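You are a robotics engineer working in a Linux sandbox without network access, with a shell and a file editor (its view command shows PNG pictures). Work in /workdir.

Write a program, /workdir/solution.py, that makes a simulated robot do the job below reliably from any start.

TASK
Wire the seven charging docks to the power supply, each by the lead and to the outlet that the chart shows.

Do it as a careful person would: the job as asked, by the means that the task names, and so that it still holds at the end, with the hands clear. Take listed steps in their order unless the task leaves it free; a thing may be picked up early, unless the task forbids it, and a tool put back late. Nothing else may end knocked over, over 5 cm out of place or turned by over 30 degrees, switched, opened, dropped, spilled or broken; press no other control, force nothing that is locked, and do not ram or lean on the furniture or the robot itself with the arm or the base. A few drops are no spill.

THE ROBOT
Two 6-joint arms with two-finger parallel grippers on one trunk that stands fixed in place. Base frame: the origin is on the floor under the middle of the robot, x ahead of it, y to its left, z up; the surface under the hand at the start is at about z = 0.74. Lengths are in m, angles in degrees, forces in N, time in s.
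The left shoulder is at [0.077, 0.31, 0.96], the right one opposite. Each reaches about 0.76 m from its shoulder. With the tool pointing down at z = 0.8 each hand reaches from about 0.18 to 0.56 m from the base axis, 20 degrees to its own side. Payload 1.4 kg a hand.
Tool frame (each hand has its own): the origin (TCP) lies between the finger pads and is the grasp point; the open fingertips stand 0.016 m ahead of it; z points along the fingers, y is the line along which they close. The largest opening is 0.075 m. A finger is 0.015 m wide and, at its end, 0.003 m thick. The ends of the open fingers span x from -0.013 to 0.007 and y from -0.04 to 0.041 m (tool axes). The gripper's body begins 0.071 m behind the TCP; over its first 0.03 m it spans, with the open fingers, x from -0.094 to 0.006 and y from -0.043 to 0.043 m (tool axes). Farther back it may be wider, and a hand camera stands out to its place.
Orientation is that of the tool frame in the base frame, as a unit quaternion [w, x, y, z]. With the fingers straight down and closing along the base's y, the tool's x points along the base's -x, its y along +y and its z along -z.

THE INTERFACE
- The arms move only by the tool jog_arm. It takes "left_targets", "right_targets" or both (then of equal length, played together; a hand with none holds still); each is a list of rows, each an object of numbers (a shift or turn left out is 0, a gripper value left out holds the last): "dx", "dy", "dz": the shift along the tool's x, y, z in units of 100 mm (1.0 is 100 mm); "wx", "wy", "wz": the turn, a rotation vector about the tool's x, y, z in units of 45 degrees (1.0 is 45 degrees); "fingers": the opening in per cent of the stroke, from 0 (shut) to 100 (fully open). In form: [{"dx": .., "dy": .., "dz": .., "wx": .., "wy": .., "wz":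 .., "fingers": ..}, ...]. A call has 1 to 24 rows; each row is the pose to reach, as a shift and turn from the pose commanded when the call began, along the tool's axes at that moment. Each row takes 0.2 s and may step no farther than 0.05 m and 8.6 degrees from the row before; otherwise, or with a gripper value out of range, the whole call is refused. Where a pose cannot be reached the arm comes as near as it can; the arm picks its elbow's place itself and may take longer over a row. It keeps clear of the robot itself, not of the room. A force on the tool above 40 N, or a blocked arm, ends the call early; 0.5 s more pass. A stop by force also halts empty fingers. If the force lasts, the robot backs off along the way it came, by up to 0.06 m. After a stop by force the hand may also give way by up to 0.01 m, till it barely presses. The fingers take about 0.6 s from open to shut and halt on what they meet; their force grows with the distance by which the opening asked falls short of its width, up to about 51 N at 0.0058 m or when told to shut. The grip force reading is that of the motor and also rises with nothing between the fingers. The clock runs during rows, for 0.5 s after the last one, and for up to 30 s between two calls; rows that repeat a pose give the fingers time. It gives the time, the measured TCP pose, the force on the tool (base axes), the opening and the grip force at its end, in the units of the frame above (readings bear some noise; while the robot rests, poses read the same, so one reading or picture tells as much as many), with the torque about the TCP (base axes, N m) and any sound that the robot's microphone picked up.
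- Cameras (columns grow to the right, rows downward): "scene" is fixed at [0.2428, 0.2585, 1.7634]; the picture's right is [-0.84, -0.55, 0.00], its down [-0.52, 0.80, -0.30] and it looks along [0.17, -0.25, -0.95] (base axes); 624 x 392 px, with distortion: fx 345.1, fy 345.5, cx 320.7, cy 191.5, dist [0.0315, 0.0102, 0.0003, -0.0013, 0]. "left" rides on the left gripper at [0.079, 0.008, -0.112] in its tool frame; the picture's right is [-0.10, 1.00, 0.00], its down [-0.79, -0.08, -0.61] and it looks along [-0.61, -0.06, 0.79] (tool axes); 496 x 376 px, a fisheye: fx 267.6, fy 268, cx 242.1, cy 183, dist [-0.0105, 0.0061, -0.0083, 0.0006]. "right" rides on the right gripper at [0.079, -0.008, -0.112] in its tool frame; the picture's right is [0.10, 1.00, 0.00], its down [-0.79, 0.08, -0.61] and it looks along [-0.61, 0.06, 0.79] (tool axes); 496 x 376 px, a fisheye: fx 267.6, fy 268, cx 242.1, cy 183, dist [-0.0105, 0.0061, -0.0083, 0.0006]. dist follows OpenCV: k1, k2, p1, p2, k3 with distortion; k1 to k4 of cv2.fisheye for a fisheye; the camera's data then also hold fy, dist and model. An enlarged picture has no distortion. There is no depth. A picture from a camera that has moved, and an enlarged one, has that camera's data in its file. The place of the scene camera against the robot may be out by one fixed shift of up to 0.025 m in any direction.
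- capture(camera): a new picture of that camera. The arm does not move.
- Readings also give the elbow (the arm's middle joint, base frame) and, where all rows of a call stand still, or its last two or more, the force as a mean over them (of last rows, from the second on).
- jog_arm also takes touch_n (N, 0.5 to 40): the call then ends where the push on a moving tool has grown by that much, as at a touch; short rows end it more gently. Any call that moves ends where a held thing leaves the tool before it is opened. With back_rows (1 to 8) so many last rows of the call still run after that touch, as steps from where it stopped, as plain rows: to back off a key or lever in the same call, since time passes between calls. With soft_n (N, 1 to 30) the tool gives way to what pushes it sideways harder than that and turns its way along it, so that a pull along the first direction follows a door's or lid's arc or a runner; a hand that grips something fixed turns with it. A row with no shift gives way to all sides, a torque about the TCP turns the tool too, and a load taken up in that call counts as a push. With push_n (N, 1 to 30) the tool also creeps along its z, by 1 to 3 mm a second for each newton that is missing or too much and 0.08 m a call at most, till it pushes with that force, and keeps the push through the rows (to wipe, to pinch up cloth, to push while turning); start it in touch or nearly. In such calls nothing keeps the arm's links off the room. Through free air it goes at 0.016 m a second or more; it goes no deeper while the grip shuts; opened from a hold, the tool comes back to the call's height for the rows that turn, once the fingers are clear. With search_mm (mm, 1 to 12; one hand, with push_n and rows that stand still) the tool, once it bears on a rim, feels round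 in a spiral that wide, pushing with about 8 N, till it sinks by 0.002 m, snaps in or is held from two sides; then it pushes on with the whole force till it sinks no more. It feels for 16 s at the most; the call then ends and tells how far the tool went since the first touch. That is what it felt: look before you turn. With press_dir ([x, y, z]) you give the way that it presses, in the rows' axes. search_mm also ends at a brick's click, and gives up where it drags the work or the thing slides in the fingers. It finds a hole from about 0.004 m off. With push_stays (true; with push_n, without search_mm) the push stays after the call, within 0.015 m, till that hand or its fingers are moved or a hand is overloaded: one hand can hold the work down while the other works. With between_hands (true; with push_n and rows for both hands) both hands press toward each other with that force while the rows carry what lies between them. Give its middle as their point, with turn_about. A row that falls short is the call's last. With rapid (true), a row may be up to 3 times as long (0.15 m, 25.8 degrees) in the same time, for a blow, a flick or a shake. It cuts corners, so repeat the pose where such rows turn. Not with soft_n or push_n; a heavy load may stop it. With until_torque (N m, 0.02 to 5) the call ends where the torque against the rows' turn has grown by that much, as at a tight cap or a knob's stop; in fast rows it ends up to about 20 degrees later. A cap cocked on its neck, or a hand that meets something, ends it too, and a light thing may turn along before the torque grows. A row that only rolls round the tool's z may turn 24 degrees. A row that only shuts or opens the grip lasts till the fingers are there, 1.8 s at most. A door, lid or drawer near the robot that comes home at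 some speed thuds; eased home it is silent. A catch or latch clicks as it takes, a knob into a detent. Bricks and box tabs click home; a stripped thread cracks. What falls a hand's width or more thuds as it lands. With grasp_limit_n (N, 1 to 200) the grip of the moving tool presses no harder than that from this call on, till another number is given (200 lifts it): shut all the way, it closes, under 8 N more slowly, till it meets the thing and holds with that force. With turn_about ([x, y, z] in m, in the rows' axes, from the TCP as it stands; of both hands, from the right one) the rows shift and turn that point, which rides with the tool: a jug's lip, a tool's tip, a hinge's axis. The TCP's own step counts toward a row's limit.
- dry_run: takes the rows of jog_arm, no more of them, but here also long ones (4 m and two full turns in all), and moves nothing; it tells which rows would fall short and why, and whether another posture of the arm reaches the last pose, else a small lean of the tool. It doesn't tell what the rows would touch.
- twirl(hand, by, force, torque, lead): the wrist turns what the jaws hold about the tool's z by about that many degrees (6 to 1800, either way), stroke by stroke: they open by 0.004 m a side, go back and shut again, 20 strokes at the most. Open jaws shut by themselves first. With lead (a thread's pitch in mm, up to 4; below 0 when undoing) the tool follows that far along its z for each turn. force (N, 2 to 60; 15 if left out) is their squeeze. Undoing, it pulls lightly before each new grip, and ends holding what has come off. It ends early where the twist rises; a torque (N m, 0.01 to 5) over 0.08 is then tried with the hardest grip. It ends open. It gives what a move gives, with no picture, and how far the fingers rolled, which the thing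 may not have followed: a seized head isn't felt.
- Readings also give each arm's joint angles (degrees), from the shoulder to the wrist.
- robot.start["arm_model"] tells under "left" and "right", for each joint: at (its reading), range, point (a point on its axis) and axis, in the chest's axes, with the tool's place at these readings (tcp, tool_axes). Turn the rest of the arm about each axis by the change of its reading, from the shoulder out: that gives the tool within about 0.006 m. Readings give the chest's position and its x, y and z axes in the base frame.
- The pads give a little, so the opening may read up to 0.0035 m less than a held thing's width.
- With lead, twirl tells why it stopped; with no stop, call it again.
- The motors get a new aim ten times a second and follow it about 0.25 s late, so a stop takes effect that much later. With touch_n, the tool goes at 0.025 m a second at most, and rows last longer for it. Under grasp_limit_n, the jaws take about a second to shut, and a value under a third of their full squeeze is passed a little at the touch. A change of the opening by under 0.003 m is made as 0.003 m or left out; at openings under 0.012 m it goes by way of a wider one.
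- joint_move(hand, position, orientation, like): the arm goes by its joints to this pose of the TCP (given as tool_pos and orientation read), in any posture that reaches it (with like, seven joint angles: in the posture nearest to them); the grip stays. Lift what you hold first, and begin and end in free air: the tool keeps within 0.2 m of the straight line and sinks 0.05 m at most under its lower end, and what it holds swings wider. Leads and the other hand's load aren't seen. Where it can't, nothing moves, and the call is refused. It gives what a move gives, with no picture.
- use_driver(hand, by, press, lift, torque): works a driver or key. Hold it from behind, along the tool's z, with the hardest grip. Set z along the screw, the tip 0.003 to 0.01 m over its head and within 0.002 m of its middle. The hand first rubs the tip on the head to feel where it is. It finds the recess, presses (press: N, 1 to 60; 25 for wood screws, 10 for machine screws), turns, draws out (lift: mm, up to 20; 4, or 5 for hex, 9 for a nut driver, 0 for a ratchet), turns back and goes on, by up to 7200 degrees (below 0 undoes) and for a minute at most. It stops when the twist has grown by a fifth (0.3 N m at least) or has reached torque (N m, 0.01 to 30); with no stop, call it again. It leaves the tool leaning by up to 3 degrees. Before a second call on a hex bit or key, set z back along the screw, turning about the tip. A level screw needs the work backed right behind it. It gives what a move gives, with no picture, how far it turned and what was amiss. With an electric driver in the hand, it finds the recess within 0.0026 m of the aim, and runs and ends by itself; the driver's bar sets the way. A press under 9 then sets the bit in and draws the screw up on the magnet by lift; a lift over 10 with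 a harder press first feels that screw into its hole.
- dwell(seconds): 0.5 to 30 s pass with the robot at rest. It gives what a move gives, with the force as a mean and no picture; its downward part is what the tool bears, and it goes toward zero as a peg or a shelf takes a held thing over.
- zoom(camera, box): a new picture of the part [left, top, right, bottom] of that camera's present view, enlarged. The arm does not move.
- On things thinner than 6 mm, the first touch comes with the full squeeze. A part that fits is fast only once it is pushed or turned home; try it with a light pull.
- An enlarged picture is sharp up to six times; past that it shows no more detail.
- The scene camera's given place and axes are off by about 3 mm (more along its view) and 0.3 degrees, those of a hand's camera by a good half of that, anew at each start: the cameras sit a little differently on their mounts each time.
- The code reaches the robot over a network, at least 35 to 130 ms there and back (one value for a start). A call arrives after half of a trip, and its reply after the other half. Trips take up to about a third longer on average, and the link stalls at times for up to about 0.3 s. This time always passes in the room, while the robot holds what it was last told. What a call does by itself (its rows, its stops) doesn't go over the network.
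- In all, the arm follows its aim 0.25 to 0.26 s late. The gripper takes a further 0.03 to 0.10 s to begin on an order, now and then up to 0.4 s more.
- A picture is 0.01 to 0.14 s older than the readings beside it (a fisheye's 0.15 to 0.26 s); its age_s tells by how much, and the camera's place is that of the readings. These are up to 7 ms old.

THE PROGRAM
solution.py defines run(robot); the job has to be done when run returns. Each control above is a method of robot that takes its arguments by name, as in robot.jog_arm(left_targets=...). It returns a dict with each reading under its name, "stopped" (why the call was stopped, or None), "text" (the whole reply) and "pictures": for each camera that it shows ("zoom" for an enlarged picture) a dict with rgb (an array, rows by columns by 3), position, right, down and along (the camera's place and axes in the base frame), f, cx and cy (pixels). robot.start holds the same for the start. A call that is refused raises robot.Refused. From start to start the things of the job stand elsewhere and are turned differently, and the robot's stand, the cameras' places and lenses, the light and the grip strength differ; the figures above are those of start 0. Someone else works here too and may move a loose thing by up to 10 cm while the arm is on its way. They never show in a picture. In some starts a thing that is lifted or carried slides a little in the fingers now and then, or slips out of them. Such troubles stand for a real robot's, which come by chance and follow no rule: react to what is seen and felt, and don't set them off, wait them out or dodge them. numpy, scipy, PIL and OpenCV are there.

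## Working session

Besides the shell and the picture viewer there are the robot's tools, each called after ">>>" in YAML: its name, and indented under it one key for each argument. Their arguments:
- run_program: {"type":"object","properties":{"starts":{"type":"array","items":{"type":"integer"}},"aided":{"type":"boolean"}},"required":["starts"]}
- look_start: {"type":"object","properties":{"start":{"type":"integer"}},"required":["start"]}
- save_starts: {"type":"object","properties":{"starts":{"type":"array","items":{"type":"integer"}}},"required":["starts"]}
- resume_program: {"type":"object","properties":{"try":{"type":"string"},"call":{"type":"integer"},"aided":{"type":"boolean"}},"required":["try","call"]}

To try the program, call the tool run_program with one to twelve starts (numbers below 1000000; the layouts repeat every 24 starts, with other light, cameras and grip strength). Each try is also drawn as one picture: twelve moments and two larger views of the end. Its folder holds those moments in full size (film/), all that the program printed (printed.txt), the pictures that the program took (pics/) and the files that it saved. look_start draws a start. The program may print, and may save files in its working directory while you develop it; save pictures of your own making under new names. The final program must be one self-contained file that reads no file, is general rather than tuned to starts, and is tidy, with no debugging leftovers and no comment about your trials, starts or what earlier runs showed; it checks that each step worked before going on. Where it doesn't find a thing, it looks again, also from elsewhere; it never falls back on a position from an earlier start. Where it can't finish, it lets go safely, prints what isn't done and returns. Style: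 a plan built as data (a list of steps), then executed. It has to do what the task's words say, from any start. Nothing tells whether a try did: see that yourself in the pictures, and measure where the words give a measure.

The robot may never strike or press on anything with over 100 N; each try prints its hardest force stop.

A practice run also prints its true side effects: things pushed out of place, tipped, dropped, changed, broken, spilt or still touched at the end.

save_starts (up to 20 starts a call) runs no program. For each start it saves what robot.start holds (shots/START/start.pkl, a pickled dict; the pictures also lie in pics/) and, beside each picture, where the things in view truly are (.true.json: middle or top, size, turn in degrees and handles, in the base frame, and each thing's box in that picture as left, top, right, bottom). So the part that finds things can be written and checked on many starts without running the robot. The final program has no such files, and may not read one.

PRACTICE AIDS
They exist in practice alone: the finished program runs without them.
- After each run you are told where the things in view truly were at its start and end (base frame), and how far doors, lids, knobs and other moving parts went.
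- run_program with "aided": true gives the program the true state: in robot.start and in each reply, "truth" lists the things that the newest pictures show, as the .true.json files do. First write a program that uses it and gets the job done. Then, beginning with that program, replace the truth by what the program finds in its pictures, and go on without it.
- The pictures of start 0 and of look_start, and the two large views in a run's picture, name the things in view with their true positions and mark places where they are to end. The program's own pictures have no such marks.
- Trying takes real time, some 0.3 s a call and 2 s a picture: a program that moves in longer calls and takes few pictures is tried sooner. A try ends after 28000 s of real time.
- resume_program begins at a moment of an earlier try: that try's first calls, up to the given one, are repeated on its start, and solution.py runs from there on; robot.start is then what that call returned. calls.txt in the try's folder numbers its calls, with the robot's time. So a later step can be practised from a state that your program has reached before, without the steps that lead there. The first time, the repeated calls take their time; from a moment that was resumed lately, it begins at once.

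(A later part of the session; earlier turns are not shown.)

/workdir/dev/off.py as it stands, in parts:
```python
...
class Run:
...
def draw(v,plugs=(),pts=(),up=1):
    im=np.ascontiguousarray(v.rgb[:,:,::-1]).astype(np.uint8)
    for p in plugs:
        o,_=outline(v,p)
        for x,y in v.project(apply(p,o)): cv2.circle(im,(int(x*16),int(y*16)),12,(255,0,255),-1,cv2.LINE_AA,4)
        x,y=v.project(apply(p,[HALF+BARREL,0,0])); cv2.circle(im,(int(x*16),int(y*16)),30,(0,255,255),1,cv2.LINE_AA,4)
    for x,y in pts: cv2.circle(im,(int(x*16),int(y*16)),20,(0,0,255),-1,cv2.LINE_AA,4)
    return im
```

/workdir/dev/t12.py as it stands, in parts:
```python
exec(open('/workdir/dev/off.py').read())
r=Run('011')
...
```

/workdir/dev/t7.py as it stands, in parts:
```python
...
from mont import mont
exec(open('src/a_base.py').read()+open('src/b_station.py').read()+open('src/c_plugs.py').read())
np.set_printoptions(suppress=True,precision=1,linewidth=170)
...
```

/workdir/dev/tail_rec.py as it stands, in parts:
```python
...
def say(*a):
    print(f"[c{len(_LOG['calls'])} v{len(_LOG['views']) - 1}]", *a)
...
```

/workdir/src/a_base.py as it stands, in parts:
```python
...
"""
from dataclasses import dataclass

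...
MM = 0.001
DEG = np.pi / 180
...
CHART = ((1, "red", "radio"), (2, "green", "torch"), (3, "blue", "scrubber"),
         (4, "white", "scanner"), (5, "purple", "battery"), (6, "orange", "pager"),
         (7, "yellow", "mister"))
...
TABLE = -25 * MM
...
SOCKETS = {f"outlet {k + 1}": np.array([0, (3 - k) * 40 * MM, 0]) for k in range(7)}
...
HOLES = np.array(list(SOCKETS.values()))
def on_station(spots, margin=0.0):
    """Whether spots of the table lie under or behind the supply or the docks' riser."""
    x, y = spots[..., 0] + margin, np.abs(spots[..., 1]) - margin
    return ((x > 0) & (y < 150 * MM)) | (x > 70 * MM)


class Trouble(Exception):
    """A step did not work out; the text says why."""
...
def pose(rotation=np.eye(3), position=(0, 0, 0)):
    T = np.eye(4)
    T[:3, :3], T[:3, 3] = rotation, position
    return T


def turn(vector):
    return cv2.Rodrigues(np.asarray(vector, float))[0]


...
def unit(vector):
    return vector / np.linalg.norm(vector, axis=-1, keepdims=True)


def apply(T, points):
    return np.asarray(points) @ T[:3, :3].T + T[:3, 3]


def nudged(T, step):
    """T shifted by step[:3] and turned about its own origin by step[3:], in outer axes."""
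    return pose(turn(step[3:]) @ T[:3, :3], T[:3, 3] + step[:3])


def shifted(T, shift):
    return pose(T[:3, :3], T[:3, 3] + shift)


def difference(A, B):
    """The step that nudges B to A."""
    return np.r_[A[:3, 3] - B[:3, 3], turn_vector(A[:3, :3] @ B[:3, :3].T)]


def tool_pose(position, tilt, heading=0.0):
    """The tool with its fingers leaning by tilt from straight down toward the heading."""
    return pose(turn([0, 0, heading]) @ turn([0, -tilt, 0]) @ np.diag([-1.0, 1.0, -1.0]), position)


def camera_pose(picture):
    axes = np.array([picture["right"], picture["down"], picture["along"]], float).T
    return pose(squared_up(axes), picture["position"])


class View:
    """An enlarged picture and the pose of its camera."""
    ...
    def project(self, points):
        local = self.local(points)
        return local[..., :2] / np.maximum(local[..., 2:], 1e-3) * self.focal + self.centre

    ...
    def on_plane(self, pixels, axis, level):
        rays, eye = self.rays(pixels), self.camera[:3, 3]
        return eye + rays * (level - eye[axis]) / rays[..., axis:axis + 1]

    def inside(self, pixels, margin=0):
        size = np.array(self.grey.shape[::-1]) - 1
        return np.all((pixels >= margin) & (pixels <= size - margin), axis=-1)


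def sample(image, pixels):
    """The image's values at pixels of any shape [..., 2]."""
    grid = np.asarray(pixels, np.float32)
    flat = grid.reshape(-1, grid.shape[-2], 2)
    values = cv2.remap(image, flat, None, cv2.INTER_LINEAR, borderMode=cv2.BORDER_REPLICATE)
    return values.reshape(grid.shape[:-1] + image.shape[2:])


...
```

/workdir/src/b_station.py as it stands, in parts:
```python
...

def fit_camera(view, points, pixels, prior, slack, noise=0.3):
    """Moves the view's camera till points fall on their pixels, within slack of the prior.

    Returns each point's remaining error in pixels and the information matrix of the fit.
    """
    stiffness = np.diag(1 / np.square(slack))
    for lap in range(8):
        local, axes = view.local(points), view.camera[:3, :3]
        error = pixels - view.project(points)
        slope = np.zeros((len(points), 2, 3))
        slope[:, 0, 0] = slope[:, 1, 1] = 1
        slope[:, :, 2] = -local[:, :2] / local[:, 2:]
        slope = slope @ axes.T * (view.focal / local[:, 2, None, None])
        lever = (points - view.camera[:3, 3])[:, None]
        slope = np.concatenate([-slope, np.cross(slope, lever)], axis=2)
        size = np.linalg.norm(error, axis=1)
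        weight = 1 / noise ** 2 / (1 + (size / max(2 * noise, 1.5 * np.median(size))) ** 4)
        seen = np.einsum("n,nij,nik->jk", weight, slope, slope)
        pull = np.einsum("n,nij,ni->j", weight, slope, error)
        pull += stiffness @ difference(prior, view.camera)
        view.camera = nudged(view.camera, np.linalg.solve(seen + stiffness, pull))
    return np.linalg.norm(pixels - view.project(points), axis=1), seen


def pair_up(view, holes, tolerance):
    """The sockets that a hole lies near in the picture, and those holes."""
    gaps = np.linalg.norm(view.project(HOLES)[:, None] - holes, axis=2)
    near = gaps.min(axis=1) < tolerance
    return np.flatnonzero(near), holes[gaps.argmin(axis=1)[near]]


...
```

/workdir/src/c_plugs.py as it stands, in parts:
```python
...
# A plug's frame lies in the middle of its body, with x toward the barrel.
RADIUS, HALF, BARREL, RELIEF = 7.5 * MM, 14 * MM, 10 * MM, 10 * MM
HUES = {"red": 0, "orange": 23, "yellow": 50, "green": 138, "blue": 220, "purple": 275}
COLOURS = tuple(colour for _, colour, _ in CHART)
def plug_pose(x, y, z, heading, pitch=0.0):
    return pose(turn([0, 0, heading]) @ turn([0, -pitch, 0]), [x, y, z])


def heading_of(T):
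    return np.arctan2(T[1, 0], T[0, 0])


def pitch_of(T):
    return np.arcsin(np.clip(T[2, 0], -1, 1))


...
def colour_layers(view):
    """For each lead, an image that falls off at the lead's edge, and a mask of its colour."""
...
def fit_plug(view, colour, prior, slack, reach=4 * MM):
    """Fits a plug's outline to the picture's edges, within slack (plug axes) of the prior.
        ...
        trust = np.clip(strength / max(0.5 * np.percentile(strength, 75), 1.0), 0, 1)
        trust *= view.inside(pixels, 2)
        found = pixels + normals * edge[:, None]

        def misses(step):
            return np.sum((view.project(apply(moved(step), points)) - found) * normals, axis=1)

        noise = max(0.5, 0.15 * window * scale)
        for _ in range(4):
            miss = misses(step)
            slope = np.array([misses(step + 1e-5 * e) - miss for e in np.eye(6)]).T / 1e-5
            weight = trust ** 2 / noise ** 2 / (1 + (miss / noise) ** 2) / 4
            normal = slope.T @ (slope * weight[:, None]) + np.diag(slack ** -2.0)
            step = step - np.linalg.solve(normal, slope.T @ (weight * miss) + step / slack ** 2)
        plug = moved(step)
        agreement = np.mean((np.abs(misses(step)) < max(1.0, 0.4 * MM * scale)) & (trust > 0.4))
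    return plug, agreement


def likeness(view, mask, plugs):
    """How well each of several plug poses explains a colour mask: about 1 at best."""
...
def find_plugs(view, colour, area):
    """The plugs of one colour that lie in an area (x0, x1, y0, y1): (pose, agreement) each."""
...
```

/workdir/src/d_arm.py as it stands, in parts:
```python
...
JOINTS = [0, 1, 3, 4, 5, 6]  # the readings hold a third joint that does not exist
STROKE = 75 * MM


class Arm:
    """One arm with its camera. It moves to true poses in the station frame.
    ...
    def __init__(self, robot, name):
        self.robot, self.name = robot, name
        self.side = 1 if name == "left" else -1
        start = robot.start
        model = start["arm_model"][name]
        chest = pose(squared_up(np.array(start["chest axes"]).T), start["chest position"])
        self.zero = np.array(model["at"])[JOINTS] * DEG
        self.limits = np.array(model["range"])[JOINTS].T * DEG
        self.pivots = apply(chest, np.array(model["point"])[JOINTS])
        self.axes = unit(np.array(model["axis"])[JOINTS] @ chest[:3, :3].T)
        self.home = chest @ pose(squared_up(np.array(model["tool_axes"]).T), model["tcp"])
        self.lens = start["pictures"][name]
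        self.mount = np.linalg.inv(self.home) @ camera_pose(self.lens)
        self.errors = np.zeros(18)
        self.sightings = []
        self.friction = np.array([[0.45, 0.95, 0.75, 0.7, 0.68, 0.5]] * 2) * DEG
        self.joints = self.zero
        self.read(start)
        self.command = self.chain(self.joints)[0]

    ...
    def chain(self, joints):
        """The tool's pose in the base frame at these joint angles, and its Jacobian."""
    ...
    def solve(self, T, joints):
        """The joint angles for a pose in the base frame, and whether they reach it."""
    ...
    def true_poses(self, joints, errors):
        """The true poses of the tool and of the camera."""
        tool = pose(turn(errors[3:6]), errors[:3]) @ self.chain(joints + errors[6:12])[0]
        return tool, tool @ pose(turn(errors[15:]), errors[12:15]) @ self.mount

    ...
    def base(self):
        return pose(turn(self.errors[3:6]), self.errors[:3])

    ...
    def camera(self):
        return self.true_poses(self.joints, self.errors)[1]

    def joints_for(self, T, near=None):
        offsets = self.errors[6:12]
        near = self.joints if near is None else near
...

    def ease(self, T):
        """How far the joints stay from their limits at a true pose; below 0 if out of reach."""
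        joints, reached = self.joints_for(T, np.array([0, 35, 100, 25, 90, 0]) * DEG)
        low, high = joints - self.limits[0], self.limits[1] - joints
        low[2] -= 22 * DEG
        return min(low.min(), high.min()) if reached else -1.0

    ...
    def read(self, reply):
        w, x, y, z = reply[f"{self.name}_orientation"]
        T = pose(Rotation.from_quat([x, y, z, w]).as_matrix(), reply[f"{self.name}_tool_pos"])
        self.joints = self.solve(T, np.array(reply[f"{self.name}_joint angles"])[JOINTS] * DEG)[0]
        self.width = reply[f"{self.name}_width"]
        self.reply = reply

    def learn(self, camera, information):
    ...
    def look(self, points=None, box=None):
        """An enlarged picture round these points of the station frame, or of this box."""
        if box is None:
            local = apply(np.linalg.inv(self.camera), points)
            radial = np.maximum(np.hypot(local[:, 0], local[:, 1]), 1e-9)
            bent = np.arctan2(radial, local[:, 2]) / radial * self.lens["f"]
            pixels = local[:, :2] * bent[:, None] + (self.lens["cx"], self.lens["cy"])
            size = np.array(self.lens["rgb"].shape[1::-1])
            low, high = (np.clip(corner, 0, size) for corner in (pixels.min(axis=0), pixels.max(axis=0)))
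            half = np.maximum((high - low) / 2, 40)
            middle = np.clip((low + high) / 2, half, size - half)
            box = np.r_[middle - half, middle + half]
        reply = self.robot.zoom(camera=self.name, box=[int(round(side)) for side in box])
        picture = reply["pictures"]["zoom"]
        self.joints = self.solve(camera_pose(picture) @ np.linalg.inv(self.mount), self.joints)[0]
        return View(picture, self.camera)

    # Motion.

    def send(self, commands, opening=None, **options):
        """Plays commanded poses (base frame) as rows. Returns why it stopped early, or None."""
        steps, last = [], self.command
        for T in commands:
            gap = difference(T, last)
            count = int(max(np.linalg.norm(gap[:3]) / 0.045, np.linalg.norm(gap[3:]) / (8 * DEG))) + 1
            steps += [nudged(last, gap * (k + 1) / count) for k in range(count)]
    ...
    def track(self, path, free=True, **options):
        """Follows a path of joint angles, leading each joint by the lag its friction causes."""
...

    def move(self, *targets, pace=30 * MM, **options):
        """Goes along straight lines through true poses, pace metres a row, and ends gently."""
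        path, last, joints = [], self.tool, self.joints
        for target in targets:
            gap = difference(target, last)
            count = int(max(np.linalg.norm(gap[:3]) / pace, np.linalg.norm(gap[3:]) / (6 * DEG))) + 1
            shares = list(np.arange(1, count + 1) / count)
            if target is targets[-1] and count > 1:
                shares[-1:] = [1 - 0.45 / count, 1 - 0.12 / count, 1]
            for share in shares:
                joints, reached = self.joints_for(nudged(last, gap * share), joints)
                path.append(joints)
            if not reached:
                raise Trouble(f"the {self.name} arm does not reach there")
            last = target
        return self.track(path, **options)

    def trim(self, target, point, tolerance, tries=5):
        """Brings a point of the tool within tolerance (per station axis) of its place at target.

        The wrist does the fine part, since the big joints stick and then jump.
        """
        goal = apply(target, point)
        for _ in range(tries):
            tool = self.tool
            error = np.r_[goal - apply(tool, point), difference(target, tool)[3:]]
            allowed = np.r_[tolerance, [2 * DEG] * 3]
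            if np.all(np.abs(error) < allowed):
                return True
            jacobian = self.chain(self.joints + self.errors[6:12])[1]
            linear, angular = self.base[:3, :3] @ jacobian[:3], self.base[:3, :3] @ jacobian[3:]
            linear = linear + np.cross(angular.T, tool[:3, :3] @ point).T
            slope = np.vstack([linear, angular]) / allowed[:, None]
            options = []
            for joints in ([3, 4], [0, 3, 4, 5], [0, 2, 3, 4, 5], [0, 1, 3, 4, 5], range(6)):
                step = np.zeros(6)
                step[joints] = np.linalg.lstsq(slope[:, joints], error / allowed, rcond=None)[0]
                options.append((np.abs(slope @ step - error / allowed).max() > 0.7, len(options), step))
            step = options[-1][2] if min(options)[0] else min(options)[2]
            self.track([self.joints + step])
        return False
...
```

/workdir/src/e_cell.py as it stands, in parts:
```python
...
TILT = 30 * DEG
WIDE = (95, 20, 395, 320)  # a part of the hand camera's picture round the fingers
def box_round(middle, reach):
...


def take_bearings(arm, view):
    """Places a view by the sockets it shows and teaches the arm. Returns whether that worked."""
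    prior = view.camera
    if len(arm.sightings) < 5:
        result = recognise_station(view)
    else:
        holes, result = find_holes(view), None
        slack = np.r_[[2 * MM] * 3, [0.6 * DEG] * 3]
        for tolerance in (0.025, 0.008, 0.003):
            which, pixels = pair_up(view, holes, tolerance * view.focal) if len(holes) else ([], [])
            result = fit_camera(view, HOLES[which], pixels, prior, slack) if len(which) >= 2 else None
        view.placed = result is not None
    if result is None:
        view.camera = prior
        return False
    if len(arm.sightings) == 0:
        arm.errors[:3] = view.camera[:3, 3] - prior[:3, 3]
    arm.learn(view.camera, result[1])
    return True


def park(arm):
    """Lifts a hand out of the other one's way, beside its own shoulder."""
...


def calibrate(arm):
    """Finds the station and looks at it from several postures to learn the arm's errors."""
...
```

```bash
cd /workdir && python3 - <<'EOF'
import re
s=open('src/c_plugs.py').read()
s=s.replace("RADIUS, HALF, BARREL, RELIEF = 7.5 * MM, 14 * MM, 10 * MM, 10 * MM","RADIUS, HALF = 7.5 * MM, 14.55 * MM\nTIP = np.array([24 * MM, 0, 0])")
open('src/c_plugs.py','w').write(s)
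s=open('dev/off.py').read().replace("[HALF+BARREL,0,0]","TIP"); open('dev/off.py','w').write(s)

s=open('src/b_station.py').read()
s=s.replace('''def fit_camera(view''','''def find_socket(view, middle, reach=6 * MM):
    """The pixel of a socket that is expected near a point, even if half hidden; else None."""
    grain = 0.15 * MM
    steps = np.arange(-reach - 4 * MM, reach + 4 * MM, grain)
    face = middle + np.stack(np.broadcast_arrays(0, steps, steps[:, None]), axis=-1)
    patch = cv2.GaussianBlur(sample(view.grey, view.project(face)), (0, 0), 1.5)
    slopes = [cv2.Sobel(patch, cv2.CV_32F, *order) / 8 for order in ((1, 0), (0, 1))]
    size = np.hypot(*slopes)
    count, votes = len(steps), 0
    for angle in np.arange(0, 360, 7.5) * DEG:
        outward = np.array([np.cos(angle), np.sin(angle)])
        radial = np.maximum(slopes[0] * outward[0] + slopes[1] * outward[1], 0)
        vote = (radial / (size + 1e-6)) ** 6 * size / (size + 0.04)
        shift = np.c_[np.eye(2), -outward * 3 * MM / grain]
        votes = votes + cv2.warpAffine(vote.astype(np.float32), shift, (count, count)) / 48
    votes[np.hypot(steps, steps[:, None]) > reach] = 0
    row, column = np.unravel_index(votes.argmax(), votes.shape)
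    view.vote = votes.max()
    if votes.max() < 0.3:
        return None
    top = np.maximum(votes[row - 4:row + 5, column - 4:column + 5] - 0.8 * votes.max(), 0)
    return view.project(np.tensordot(top / top.sum(), face[row - 4:row + 5, column - 4:column + 5]))


def fit_camera(view''')
s=s.replace('''    gaps = np.linalg.norm(view.project(HOLES)[:, None] - holes, axis=2)
''','''    if len(holes) == 0:
        return np.zeros(0, int), holes
    gaps = np.linalg.norm(view.project(HOLES)[:, None] - holes, axis=2)
''')
open('src/b_station.py','w').write(s)

s=open('src/d_arm.py').read()
s=s.replace("STROKE = 75 * MM\n","""STIFFNESS = np.array([80, 80, 80, 10, 10, 10])  # of the joints, in N m per radian
SHOULDER_AND_ELBOW, WRIST = [0, 1, 2], [3, 4]
STROKE = 75 * MM
""")
s=s.replace("""        self.joints = self.zero
        self.read(start)""","""        self.joints = self.zero
        self.sounds = []
        self.read(start)""")
s=s.replace("""        self.reply = reply
""","""        self.sounds.append(str(reply.get("heard", "")))
        self.reply = reply
""")
s=s.replace('''    def ease(self, T):''','''    def slope(self, joints, point):
        """How a point of the tool moves in the station frame with each joint."""
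        T, jacobian = self.chain(joints + self.errors[6:12])
        return self.base[:3, :3] @ (jacobian[:3] + np.cross(jacobian[3:].T, T[:3, :3] @ point).T)

    def ease(self, T):''')
a=s.index("        reply = self.robot.zoom("); b=s.index("    # Motion.")
s=s[:a]+'''        for _ in range(4):
            before = self.camera
            reply = self.robot.zoom(camera=self.name, box=[int(round(side)) for side in box])
            picture = reply["pictures"]["zoom"]
            self.joints = self.solve(camera_pose(picture) @ np.linalg.inv(self.mount), self.joints)[0]
            drift = difference(self.camera, before)
            if np.linalg.norm(drift[:3]) + 0.15 * np.linalg.norm(drift[3:]) < 0.5 * MM:
                break
            self.read(self.robot.dwell(seconds=0.5))
        return View(picture, self.camera)

'''+s[b:]
a=s.index("    def move(self")
s=s[:a]+'''    def move(self, *targets, pace=30 * MM, **options):
        """Goes along straight lines through true poses, pace metres a row, and ends gently."""
        marks, lengths, last = [self.joints], [0.0], self.tool
        for target in targets:
            gap = difference(target, last)
            rows = max(np.linalg.norm(gap[:3]) / pace, np.linalg.norm(gap[3:]) / (6.5 * DEG))
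            count = int(rows) + 2
            for k in range(count):
                joints, reached = self.joints_for(nudged(last, gap * (k + 1) / count), marks[-1])
                lengths.append(lengths[-1] + max(rows / count, np.abs(joints - marks[-1]).max() / (8 * DEG), 1e-6))
                marks.append(joints)
            if not reached:
                raise Trouble(f"the {self.name} arm does not reach there")
            last = target
        steady = np.linspace(0, lengths[-1], int(lengths[-1]) + 2)[1:]
        stops = np.r_[steady[:-1], steady[-1] - np.array([0.5, 0.2, 0.05, 0]) * steady[0]]
        return self.track(np.array([np.interp(stops, lengths, column) for column in np.transpose(marks)]).T,
                          **options)

    def joints_toward(self, point, goal, which, axes):
        """Joint angles that bring a point of the tool to goal along some axes, by some joints."""
        joints = self.joints.copy()
        for _ in range(3):
            error = goal - apply(self.true_poses(joints, self.errors)[0], point)
            joints[which] += np.linalg.lstsq(axes @ self.slope(joints, point)[:, which], axes @ error, rcond=None)[0]
        return joints

    def creep(self, point, goal, **options):
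        """Takes a point of the tool a short way to goal with the wrist held still."""
        step = self.joints_toward(point, goal, SHOULDER_AND_ELBOW, np.eye(3)) - self.joints
        step[np.abs(step) < 0.15 * DEG] = 0
        return self.track([self.joints + step * share for share in (0.1, 0.35, 0.65, 0.9, 1)], **options)

    def trim(self, point, goal, axes, tolerance=0.6 * MM):
        """Brings a point of the tool to goal along two axes by the wrist, which moves finely."""
        for _ in range(4):
            if np.abs(axes @ (goal - apply(self.tool, point))).max() < tolerance:
                break
            step = np.clip(self.joints_toward(point, goal, WRIST, axes) - self.joints, -3 * DEG, 3 * DEG)
            step[np.abs(step) < 0.1 * DEG] = 0
            self.track([self.joints + step] * 2)

    def press(self, target, point, forces):
        """Holds a true pose while a point of the tool pushes along x with these forces in turn.

        Each joint is led by just the angle that its spring needs, so the tool does not tip.
        """
        joints = self.joints_for(target)[0]
        lead = self.slope(joints, point)[0] / STIFFNESS
        return self.send([self.chain(joints + lead * force)[0] for force in forces])

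    def relax(self):
        """Takes all push off the joints."""
        self.send([self.chain(self.joints)[0]] * 2)

    def grip(self, opening, **options):
        return self.send([self.command] * 2, opening, **options)


'''
open('src/d_arm.py','w').write(s)

s=open('src/e_cell.py').read()
s=s.replace("pair_up(view, holes, tolerance * view.focal) if len(holes) else ([], [])","pair_up(view, holes, tolerance * view.focal)")
s=s.replace('''def take_bearings(''','''def hand_points():
    """Points on the outside of the nearly shut fingers, the gripper's body and the camera."""
    slices = ((16, -6, 6, 14), (5, -15, 6, 16), (-10, -28, 6, 19), (-30, -45, 6, 28), (-55, -66, 6, 40),
              (-71, -94, 6, 45), (-101, -94, 6, 50), (-88, 60, 95, 30), (-125, 60, 110, 30))
    return np.array([(x, side * half, z) for z, front, back, half in slices
                     for x in np.linspace(front, back, 3) for side in (-1, 0, 1)]) * MM


HAND = hand_points()
# The supply, the docks on their riser and the devices in them: front, half width, top.
BLOCKS = np.array([(0, 152, 20), (70, 325, 40), (75, 305, 70), (108, 300, 160)]) * MM


def clearance(tool):
    """How far the hand stays from the station at this pose; below 0 if it would hit it."""
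    x, y, z = apply(tool, HAND).T[:, :, None]
    return np.maximum.reduce([BLOCKS[:, 0] - x, np.abs(y) - BLOCKS[:, 1], z - BLOCKS[:, 2]]).min()


def take_bearings(''')
open('src/e_cell.py','w').write(s)
EOF
cat > src/f_job.py <<'EOF'
# ------------------------------------------------------------------------------------ the job

OPENING = 22 * MM
UP = np.array([0, 0, 1.0])
ON_TABLE = np.r_[10 * MM, 10 * MM, 2.5 * MM, 1e-6, 4 * DEG, 20 * DEG]  # slack of a lying plug
IN_HAND = np.r_[4 * MM, 2 * MM, 1.5 * MM, 1e-6, 6 * DEG, 2 * DEG]  # slack of a held plug


def holding(tilt=TILT, along=9 * MM, shallower=0.0, reverse=False):
    """The pose of a held plug in the tool frame."""
    return np.linalg.inv(tool_pose([0, 0, 0], tilt)) @ plug_pose(along, 0, -10.2 * MM - shallower, np.pi * reverse)


def seated(socket, short=0.0):
    """The pose of a plug in a socket, or this far short of it."""
    return pose(position=SOCKETS[socket] - [HALF + short, 0, 0])


def tool_for(plug, hold):
    return plug @ np.linalg.inv(hold)


def clutter(view, colour, plug, along):
    """The shares of the room for the fingers, and of the plug's back, that other things take."""
    masks = {name: mask for name, (_, mask) in colour_layers(view).items()}
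    everything = np.any(list(masks.values()), axis=0)
    others = np.any([mask for name, mask in masks.items() if name != colour], axis=0)

    def share(mask, xs, ys, z):
        grid = np.stack(np.broadcast_arrays(xs[:, None] * MM, ys * MM, z), axis=-1)
        return sample(mask.astype(np.float32), view.project(apply(plug, grid))).mean()

    beside = np.arange(9.5, 15.1)
    flanks = max(share(everything, np.arange(-1, 13) - along / MM, side * beside, -5 * MM) for side in (-1, 1))
    return flanks, share(others, np.arange(-16, 15), np.arange(-6, 7), RADIUS)


class Job:
    """Knows where the plugs lie and which are in, and carries out the plan's steps."""

    def __init__(self, robot):
        self.arms = {name: Arm(robot, name) for name in ("left", "right")}
        self.ready = []
        self.lying = {colour: [] for colour in COLOURS}
        self.plugged = {}
        self.overview = None

    def use(self, arm):
        """Gets the other arm out of this one's way."""
        for other in self.arms.values():
            if other is not arm:
                park(other)
        return arm

    def get_bearings(self, hand):
        arm = self.use(self.arms[hand])
        calibrate(arm)
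        self.ready.append(arm)
        for y in (60 * MM, 280 * MM):
            self.survey(arm, arm.side * y, COLOURS)

    # Finding plugs.

    def survey(self, arm, y, colours, back=0.0):
        """Looks down on the table round y and notes the loose plugs of these colours there."""
        spots = (tool_pose([-150 * MM - back, y * share, 150 * MM], 15 * DEG - 2 * back) for share in (1, 0.8, 0.6))
        spot = next((spot for spot in spots if arm.ease(spot) > 0), None)
        if spot is None:
            return
        self.use(arm).move(spot, pace=45 * MM, opening=STROKE)
        area = (-220 * MM - 1.6 * back, 65 * MM, y - 170 * MM, y + 170 * MM)
        view = self.overview = arm.look([(x, side, TABLE) for x in area[:2] for side in area[2:]])
        for colour in colours:
            found = [plug for plug, _ in find_plugs(view, colour, area) if self.is_loose(view, colour, plug)]
            self.lying[colour] = found + [plug for plug in self.lying[colour] if abs(plug[1, 3] - y) > 150 * MM
                                          and all(np.linalg.norm(plug[:3, 3] - p[:3, 3]) > 25 * MM for p in found)]
            say("survey", arm.name, round(y * 1000), colour, [show(p) for p in found])

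    def is_loose(self, view, colour, plug):
        """Whether a plug that seems to lie on the table is neither plugged in nor the station."""
        eye = view.camera[:3, 3]
        for socket in (socket for socket, lead in self.plugged.items() if lead == colour):
            if np.linalg.norm(np.cross(seated(socket)[:3, 3] - eye, unit(plug[:3, 3] - eye))) < 10 * MM:
                return False
        return not on_station(plug[:3, 3], 5 * MM)

    def find(self, colour, socket):
        """Looks for the loose plugs of a lead: where they were last, then all over the table."""
        target = SOCKETS[socket][1]
        hint = np.mean([plug[1, 3] for plug in self.lying[colour]]) if self.lying[colour] else target
        places = sorted(np.arange(-300, 301, 150) * MM, key=lambda y: abs(y - hint))
        wanted = self.nearest_arm(target)
        for y, back in [(hint, 0)] + [(y, back) for back in (0, 70 * MM) for y in places]:
            near = wanted.ease(tool_pose([-150 * MM, y, 150 * MM], 15 * DEG)) > 0
            self.lying[colour] = []
            self.survey(wanted if near else self.nearest_arm(y), y, [colour], back)
            if self.lying[colour]:
                return self.lying[colour]
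        raise Trouble(f"no loose {colour} plug is in sight")

    def nearest_arm(self, y):
        return min(self.ready, key=lambda arm: abs(apply(arm.base, [0, arm.side * 0.31, 0])[1] - y))

    def inspect(self, arm, colour, plug):
        """Looks down on a plug from close by. Returns its pose and the picture."""
        heading = heading_of(plug)
        spots = (tool_pose(plug[:3, 3] + turn([0, 0, heading * share]) @ [10 * MM - back, 0, 115 * MM], tilt * DEG,
                           heading * share) for share in (1, 0.5, 0) for back in (0, 40 * MM) for tilt in (15, 21))
        spot = next((spot for spot in spots if arm.ease(spot) > 0 and clearance(spot) > 10 * MM), None)
        if spot is None:
            raise Trouble(f"the {colour} plug cannot be looked at")
        self.use(arm).move(spot, pace=40 * MM, opening=STROKE)
        view = arm.look(box_round(plug[:3, 3], [55 * MM, 55 * MM, 0]))
        x, y = plug[:2, 3]
        found = [p for p, _ in find_plugs(view, colour, (x - 50 * MM, x + 50 * MM, y - 50 * MM, y + 50 * MM))
                 if self.is_loose(view, colour, p) and np.linalg.norm(p[:3, 3] - plug[:3, 3]) < 25 * MM]
        if not found:
            raise Trouble(f"the {colour} plug is no longer where it was")
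        return min(found, key=lambda p: np.linalg.norm(p[:3, 3] - plug[:3, 3])), view

    # Choosing how to take a plug.

    def can_grasp(self, arm, plug, hold):
        tool = tool_for(plug, hold)
        return clearance(tool) > 1 * MM and min(arm.ease(tool), arm.ease(shifted(tool, UP * 80 * MM))) > 1 * DEG

    def can_insert(self, arm, socket, hold):
        tool = tool_for(seated(socket), hold)
        return min(arm.ease(tool), arm.ease(shifted(tool, UP * 45 * MM))) > 1 * DEG

    def choose(self, plugs, colour, socket):
        """The best plug for a socket, the arm and the fingers' tilt; and whether that arm can do it all."""
        options = []
        for plug in plugs:
            flanks, back = clutter(self.overview, colour, plug, 9 * MM)
            for arm, tilt, reverse in itertools.product(self.ready, (TILT, TILT + 6 * DEG), (False, True)):
                hold = holding(tilt, reverse=reverse)
                if self.can_grasp(arm, plug, hold):
                    direct = not reverse and self.can_insert(arm, socket, hold)
                    cost = (np.linalg.norm(plug[:3, 3] - SOCKETS[socket]) + 0.3 * flanks + 2 * back + (not direct)
                            + reverse + 0.5 * (tilt - TILT) + 0.02 * (arm is not self.nearest_arm(SOCKETS[socket][1])))
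                    options.append((cost, len(options), plug, arm, tilt, reverse, direct))
        if not options:
            raise Trouble(f"no hand can get at the {colour} plug")
        return min(options)[2:]

    def free_spot(self, arm, colour, socket, plug, hold):
        """A bare place to lay a held plug down, from where it can be taken to its socket."""
        taken = np.any([mask for _, mask in colour_layers(self.overview).values()], axis=0).astype(np.float32)
        room = np.stack(np.broadcast_arrays(np.arange(-24, 27, 2)[:, None], np.arange(-22, 23, 2), -5), axis=-1) * MM
        anchors = [SOCKETS[other] for other, lead in self.plugged.items() if lead == colour]
        options = []
        for x, y, heading in itertools.product(range(-180, -50, 20), range(-300, 301, 20), (0, -30, 30, -70, 70)):
            spot = plug_pose(x * MM, y * MM, TABLE + RADIUS, heading * DEG)
            way = np.linalg.norm(spot[:3, 3] - plug[:3, 3])
            if way > 25 * MM and all(np.linalg.norm(spot[:3, 3] - anchor) < 0.27 for anchor in anchors):
                pixels = self.overview.project(apply(spot, room))
                crowd = sample(taken, pixels).mean() + 0.05 * (1 - self.overview.inside(pixels).mean())
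                options.append((way + 3 * crowd + 0.15 * abs(heading * DEG), len(options), spot))
        takers = [(other, holding(tilt)) for other in self.ready for tilt in (TILT, TILT + 6 * DEG)
                  if self.can_insert(other, socket, holding(tilt))]
        for _, _, spot in sorted(options):
            if self.can_grasp(arm, spot, hold) and any(self.can_grasp(other, shifted(spot, [0, -other.side * 25 * MM, 0]), grip)
                                                       for other, grip in takers):
                return spot
        raise Trouble(f"there is no place to lay the {colour} plug down")

    # Handling plugs.

    def pick(self, arm, colour, plug, hold):
        """Takes a plug and lifts it a little. Returns its pose in the hand."""
        arm.move(shifted(tool_for(plug, hold), UP * 75 * MM), shifted(tool_for(plug, hold), UP * 28 * MM),
                 opening=OPENING)
        view = arm.look(box_round(plug[:3, 3], [28 * MM, 28 * MM, 12 * MM]))
        plug, agreement = fit_plug(view, colour, plug, np.r_[4 * MM, 4 * MM, 1.5 * MM, 1e-6, 3 * DEG, 3 * DEG], 5 * MM)
        say("hover", show(plug), round(agreement, 2))
        if agreement < 0.4:
            raise Trouble(f"the {colour} plug is no longer where it was")
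        cradle, middle = hold[:3, 3], plug[:3, 3]
        arm.move(shifted(tool_for(plug, hold), UP * 8 * MM), pace=10 * MM)
        arm.trim(cradle, middle, plug[:3, :2].T, 1 * MM)
        arm.creep(cradle, middle - UP * 1 * MM, free=False)
        say("down", (apply(arm.tool, cradle) - middle) * 1000)
        arm.grip(0)
        if arm.width > 14.3 * MM:
            say("too wide", arm.width)
            arm.grip(OPENING - 2 * MM)
            arm.creep(cradle, middle + UP * 4 * MM, free=False)
            arm.grip(0)
        say("grip", arm.width)
        if not 12 * MM < arm.width < 14.3 * MM:
            raise Trouble(f"the fingers did not close on the {colour} plug alone")
        taken = np.linalg.inv(plug) @ arm.tool @ hold
        hold = hold @ pose(position=-taken[:3, 3] * [1, 0, 1])
        arm.move(shifted(arm.tool, UP * 25 * MM), pace=10 * MM)
        return self.check_hold(arm, colour, hold)[0]

    def check_hold(self, arm, colour, hold, also=()):
        """Measures how the plug sits in the fingers. Returns that and the picture."""
        if arm.width < 12 * MM:
            raise Trouble(f"the {colour} plug slipped out of the fingers")
        view = arm.look(np.vstack([apply(arm.tool @ hold, box_round([0, 0, 0], [20 * MM, 16 * MM, 14 * MM])), *also]))
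        plug, agreement = fit_plug(view, colour, arm.tool @ hold, IN_HAND)
        say("held", show(tool_pose([0, 0, 0], TILT) @ np.linalg.inv(arm.tool) @ plug), round(agreement, 2),
            "expected", show(tool_pose([0, 0, 0], TILT) @ hold))
        if agreement < 0.35:
            raise Trouble(f"the {colour} plug sits badly in the fingers")
        return np.linalg.inv(arm.tool) @ plug, view

    def carry(self, arm, hold, *plugs, height):
        """Takes the held plug over to the first pose at this height, then through the poses."""
        start, goal = arm.tool @ hold, plugs[0]
        way = [shifted(plug, UP * max(0, height - plug[2, 3])) for plug in (start, goal)] + list(plugs)
        if arm.move(*(tool_for(plug, hold) for plug in way), pace=25 * MM):
            raise Trouble("the hand was stopped on its way")

    def lay_down(self, arm, colour, hold, spot):
        self.carry(arm, hold, shifted(spot, UP * 10 * MM), height=15 * MM)
        arm.creep(hold[:3, 3], spot[:3, 3], free=False)
        self.let_go(arm)
        self.lying[colour] = [spot]

    def let_go(self, arm):
        """Opens the fingers a little and lifts them clear."""
        arm.relax()
        arm.grip(OPENING)
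        arm.move(shifted(arm.tool, UP * 35 * MM - arm.tool[:3, 2] * 15 * MM), pace=12 * MM)

    def insert(self, arm, colour, socket, hold):
        """Lines the held plug up with the socket by sight and pushes it home."""
        mouth, across = SOCKETS[socket], np.eye(3)[1:]
        height = max(mouth[2] + 20 * MM, 50 * MM)
        self.carry(arm, hold, seated(socket, 42 * MM), seated(socket, 22 * MM), height=height)
        take_bearings(arm, arm.look(box=WIDE))
        for attempt, aside in enumerate(np.array([(0, 0, 0), (0, 0, 0), (0, 0, 2), (0, 0, -2), (0, 2, 0), (0, -2, 0)]) * MM):
            hold, view = self.check_hold(arm, colour, hold, box_round(mouth, [0, 10 * MM, 10 * MM]))
            if np.linalg.norm(difference(arm.tool @ hold, seated(socket))[4:]) > 2.5 * DEG:
                arm.move(tool_for(seated(socket, 32 * MM), hold), tool_for(seated(socket, 22 * MM), hold), pace=8 * MM)
                hold, view = self.check_hold(arm, colour, hold, box_round(mouth, [0, 10 * MM, 10 * MM]))
            pixel = find_socket(view, mouth)
            goal = (mouth if pixel is None else view.on_plane(pixel, 0, mouth[0])) + aside
            tip = apply(hold, TIP)
            say("socket", round(view.vote, 2), (goal - mouth) * 1000, "tip", (apply(arm.tool, tip) - goal) * 1000)
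            arm.trim(tip, goal, across, 1.5 * MM)
            arm.creep(tip, goal - [2.5 * MM, 0, 0])
            arm.trim(tip, goal, across)
            say("near", (apply(arm.tool, tip) - goal) * 1000)
            arm.creep(tip, goal + [4 * MM, 0, 0], free=False)
            say("poke", (apply(arm.tool, tip) - goal) * 1000)
            if self.push_home(arm, hold, goal):
                return
            arm.move(tool_for(seated(socket, 32 * MM), hold), tool_for(seated(socket, 22 * MM), hold), pace=8 * MM,
                     free=False)
        raise Trouble(f"the {colour} plug does not go into {socket}")

    def push_home(self, arm, hold, mouth):
        """Pushes lightly to feel whether the barrel is in the hole, then firmly till it snaps."""
        tip = apply(hold, TIP)

        def push(depth, *forces):
            arm.press(tool_for(pose(position=mouth - TIP + [depth, 0, 0]), hold), tip, forces)
            say("  push", forces, (apply(arm.tool, tip) - mouth) * 1000, arm.reply.get("heard", ""), arm.reply["stopped"] or "")
            return apply(arm.tool, tip)[0]

        arm.sounds.clear()
        touch = push(5 * MM, 3, 4)
        if push(8 * MM, 7, 10, 12, 12) - touch < 3 * MM and not any("snap" in sound for sound in arm.sounds):
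            arm.relax()
            return False
        for forces in ((15, 18, 20, 20), (12, 18, 23, 25, 25), (12, 18, 24, 30, 30)):
            if any("snap" in sound for sound in arm.sounds):
                break
            push(12 * MM, *forces)
        return True

    def shortfall(self, arm, colour, socket):
        """How far a plug stands out of its socket, as seen from here; None if it is not there."""
        view = arm.look(box_round(seated(socket)[:3, 3], [28 * MM, 22 * MM, 12 * MM]))
        plug, agreement = fit_plug(view, colour, seated(socket), np.r_[5 * MM, 2 * MM, 1 * MM, 1e-6, 2 * DEG, 2 * DEG], 5 * MM)
        say("shortfall", socket, show(np.linalg.inv(seated(socket)) @ plug), round(agreement, 2))
        return seated(socket)[0, 3] - plug[0, 3] if agreement > 0.5 else None

    # The steps of the plan.

    def connect(self, colour, socket):
        """Puts one plug of a lead into a socket."""
        for _ in range(4):
            plug, arm, tilt, reverse, direct = self.choose(self.find(colour, socket), colour, socket)
            plug, view = self.inspect(arm, colour, plug)
            (flanks, back), along = min(((clutter(view, colour, plug, along * MM), along * MM) for along in (9, 11, 7, 13)),
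                                        key=lambda option: round(option[0][0], 1))
            hold = holding(tilt, along, 3.5 * MM * (flanks > 0.08), reverse)
            say("choice", arm.name, show(plug), "tilt", round(tilt / DEG), "reverse", reverse, "direct", direct,
                "flanks", round(flanks, 2), "back", round(back, 2), "along", along)
            spot = None if direct and back < 0.05 else self.free_spot(arm, colour, socket, plug, hold)
            hold = self.pick(arm, colour, plug, hold)
            if spot is None:
                break
            say("relay to", show(spot))
            self.lay_down(arm, colour, hold, spot)
        else:
            raise Trouble(f"the {colour} plug cannot be brought to {socket}")
        self.lying[colour] = [p for p in self.lying[colour] if np.linalg.norm(p[:3, 3] - plug[:3, 3]) > 20 * MM]
        self.lying[colour] = [shifted(p, [0, 0.4 * (SOCKETS[socket][1] - plug[1, 3]), 0]) for p in self.lying[colour]]
        self.insert(arm, colour, socket, hold)
        self.let_go(arm)
        if self.shortfall(arm, colour, socket) is None:
            raise Trouble(f"the {colour} plug did not stay in {socket}")
        self.plugged[socket] = colour
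        arm.move(shifted(arm.tool, [-25 * MM, 0, max(0, 110 * MM - arm.tool[2, 3])]))

    def recover(self):
        """Frees the hands after a step that went wrong, laying down whatever they hold."""
        for arm in self.ready:
            if arm.tool[2, 3] < 100 * MM or 1 * MM < arm.width < 18 * MM:
                arm.relax()
                if 12 * MM < arm.width < 18 * MM and arm.tool[2, 3] > 5 * MM:
                    x, y, z = arm.tool[:3, 3]
                    back = shifted(arm.tool, [min(0, -70 * MM - x), 0, 0])
                    arm.move(back, shifted(back, UP * (TABLE + 22 * MM - z)), pace=15 * MM, free=False)
                self.let_go(arm)
                arm.move(shifted(arm.tool, UP * max(0, 110 * MM - arm.tool[2, 3])))

    def finish(self):
        for arm in self.arms.values():
            park(arm)


def make_plan():
    """The steps, as (method of Job, arguments)."""
    plan = [("get_bearings", ("left",)), ("get_bearings", ("right",))]
    leads = {colour: (f"outlet {outlet}", f"{dock} dock") for outlet, colour, dock in CHART}
    order = ("red", "green", "white", "blue", "purple", "orange", "yellow")
    if MODE == "A":
        plan += [("connect", (colour, leads[colour][0])) for colour in order]
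        plan += [("connect", (colour, leads[colour][1])) for colour in order[::-1]]
    else:
        plan += [("connect", (colour, socket)) for colour in order for socket in leads[colour]]
    return plan + [("finish", ())]


def run(robot):
    job = Job(robot)
    for name, arguments in make_plan():
        for attempt in range(3):
            say("=====", name, arguments, attempt)
            try:
                getattr(job, name)(*arguments)
                break
            except Trouble as trouble:
                say("TROUBLE", trouble)
                job.recover()
        else:
            print("not done:", name, *arguments)
        robot.capture(camera="scene")
EOF
sed -i 's/^from dataclasses import dataclass/import itertools/' src/a_base.py
cat > dev/build.sh <<'EOF'
#!/bin/bash
cd /workdir
cat src/[a-z]_*.py dev/tail_rec.py > solution.py
echo "MODE='${1:-A}'" >> solution.py
python3 -m py_compile solution.py
EOF
cat >> dev/tail_rec.py <<'EOF'
def show(p):
    return "(%.1f %.1f %.1f h%.1f p%.1f)" % (*(p[:3, 3] * 1000), heading_of(p) / DEG, pitch_of(p) / DEG)
EOF
cat > dev/t13.py <<'EOF'
exec(open('/workdir/dev/off.py').read())
for name,ks in (('008',(12,13,19,20)),('009',(11,12,22)),('011',(15,16,19,22,25,28,31,34,17))):
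    r=Run(name)
    for k in ks:
        v=r.view(k); S=SOCKETS['outlet 4' if k<19 or name=='011' else 'scrubber dock']
        px=find_socket(v,S); print(name,k,round(v.vote,2),None if px is None else (v.on_plane(px,0,S[0])-S)*1000)
class Rb: start=pickle.load(open('shots/16/start.pkl','rb'))
a=Arm(Rb,'right')
for sx in (0.46,0.50):
  for y in (-0.06,-0.03,0,0.03,0.06):
    a.errors[:3]=-np.array([sx,y,0.765]); print(sx,y,[ (round(a.ease(tool_for(seated('scrubber dock'),holding(t*DEG)))/DEG),round(a.ease(shifted(tool_for(seated('scrubber dock'),holding(t*DEG)),UP*.045))/DEG)) for t in (30,36)])
print([clearance(tool_for(seated(s),holding(t*DEG,al*MM)))*1000 for s in ('outlet 4','scrubber dock') for t in (24,30,36) for al in (3,9)])
EOF
python3 dev/t13.py; dev/build.sh A
```

```text
008 12 0.77 [-0.   -1.61  1.34]
008 13 0.55 [ 0.  -0.2  2.8]
008 19 0.14 None
008 20 0.15 None
009 11 0.77 [ 0.   -1.4   1.65]
009 12 0.4 [0.   2.25 0.66]
009 22 0.3 None
011 15 0.6 [ 0.   -1.33  1.29]
011 16 0.36 [ 0.    0.6  -1.27]
011 19 0.41 [-0.   -0.21  0.53]
011 22 0.47 [0.   0.27 0.97]
011 25 0.2 None
011 28 0.49 [ 0.   -0.94  0.67]
011 31 0.4 [ 0.   -0.71  0.28]
011 34 0.44 [ 0.   -0.45  1.43]
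011 17 0.21 None
0.46 -0.06 [(56, 50), (65, 60)]
0.46 -0.03 [(50, 44), (58, 54)]
0.46 0 [(41, 35), (51, 46)]
0.46 0.03 [(30, 22), (42, 36)]
0.46 0.06 [(14, -4), (30, 22)]
0.5 -0.06 [(42, 35), (52, 47)]
0.5 -0.03 [(33, 25), (45, 39)]
0.5 0 [(22, 11), (36, 29)]
0.5 0.03 [(0, -57), (24, 15)]
0.5 0.06 [(-57, -57), (3, -57)]
[np.float64(1.8131349199819873), np.float64(7.813134919981989), np.float64(2.0596189432334193), np.float64(8.05961894323342), np.float64(2.4758188229134226), np.float64(8.475818822913421), np.float64(1.8131349199819873), np.float64(7.813134919981993), np.float64(2.059618943233421), np.float64(8.059618943233426), np.float64(2.4758188229134226), np.float64(8.475818822913414)]
```

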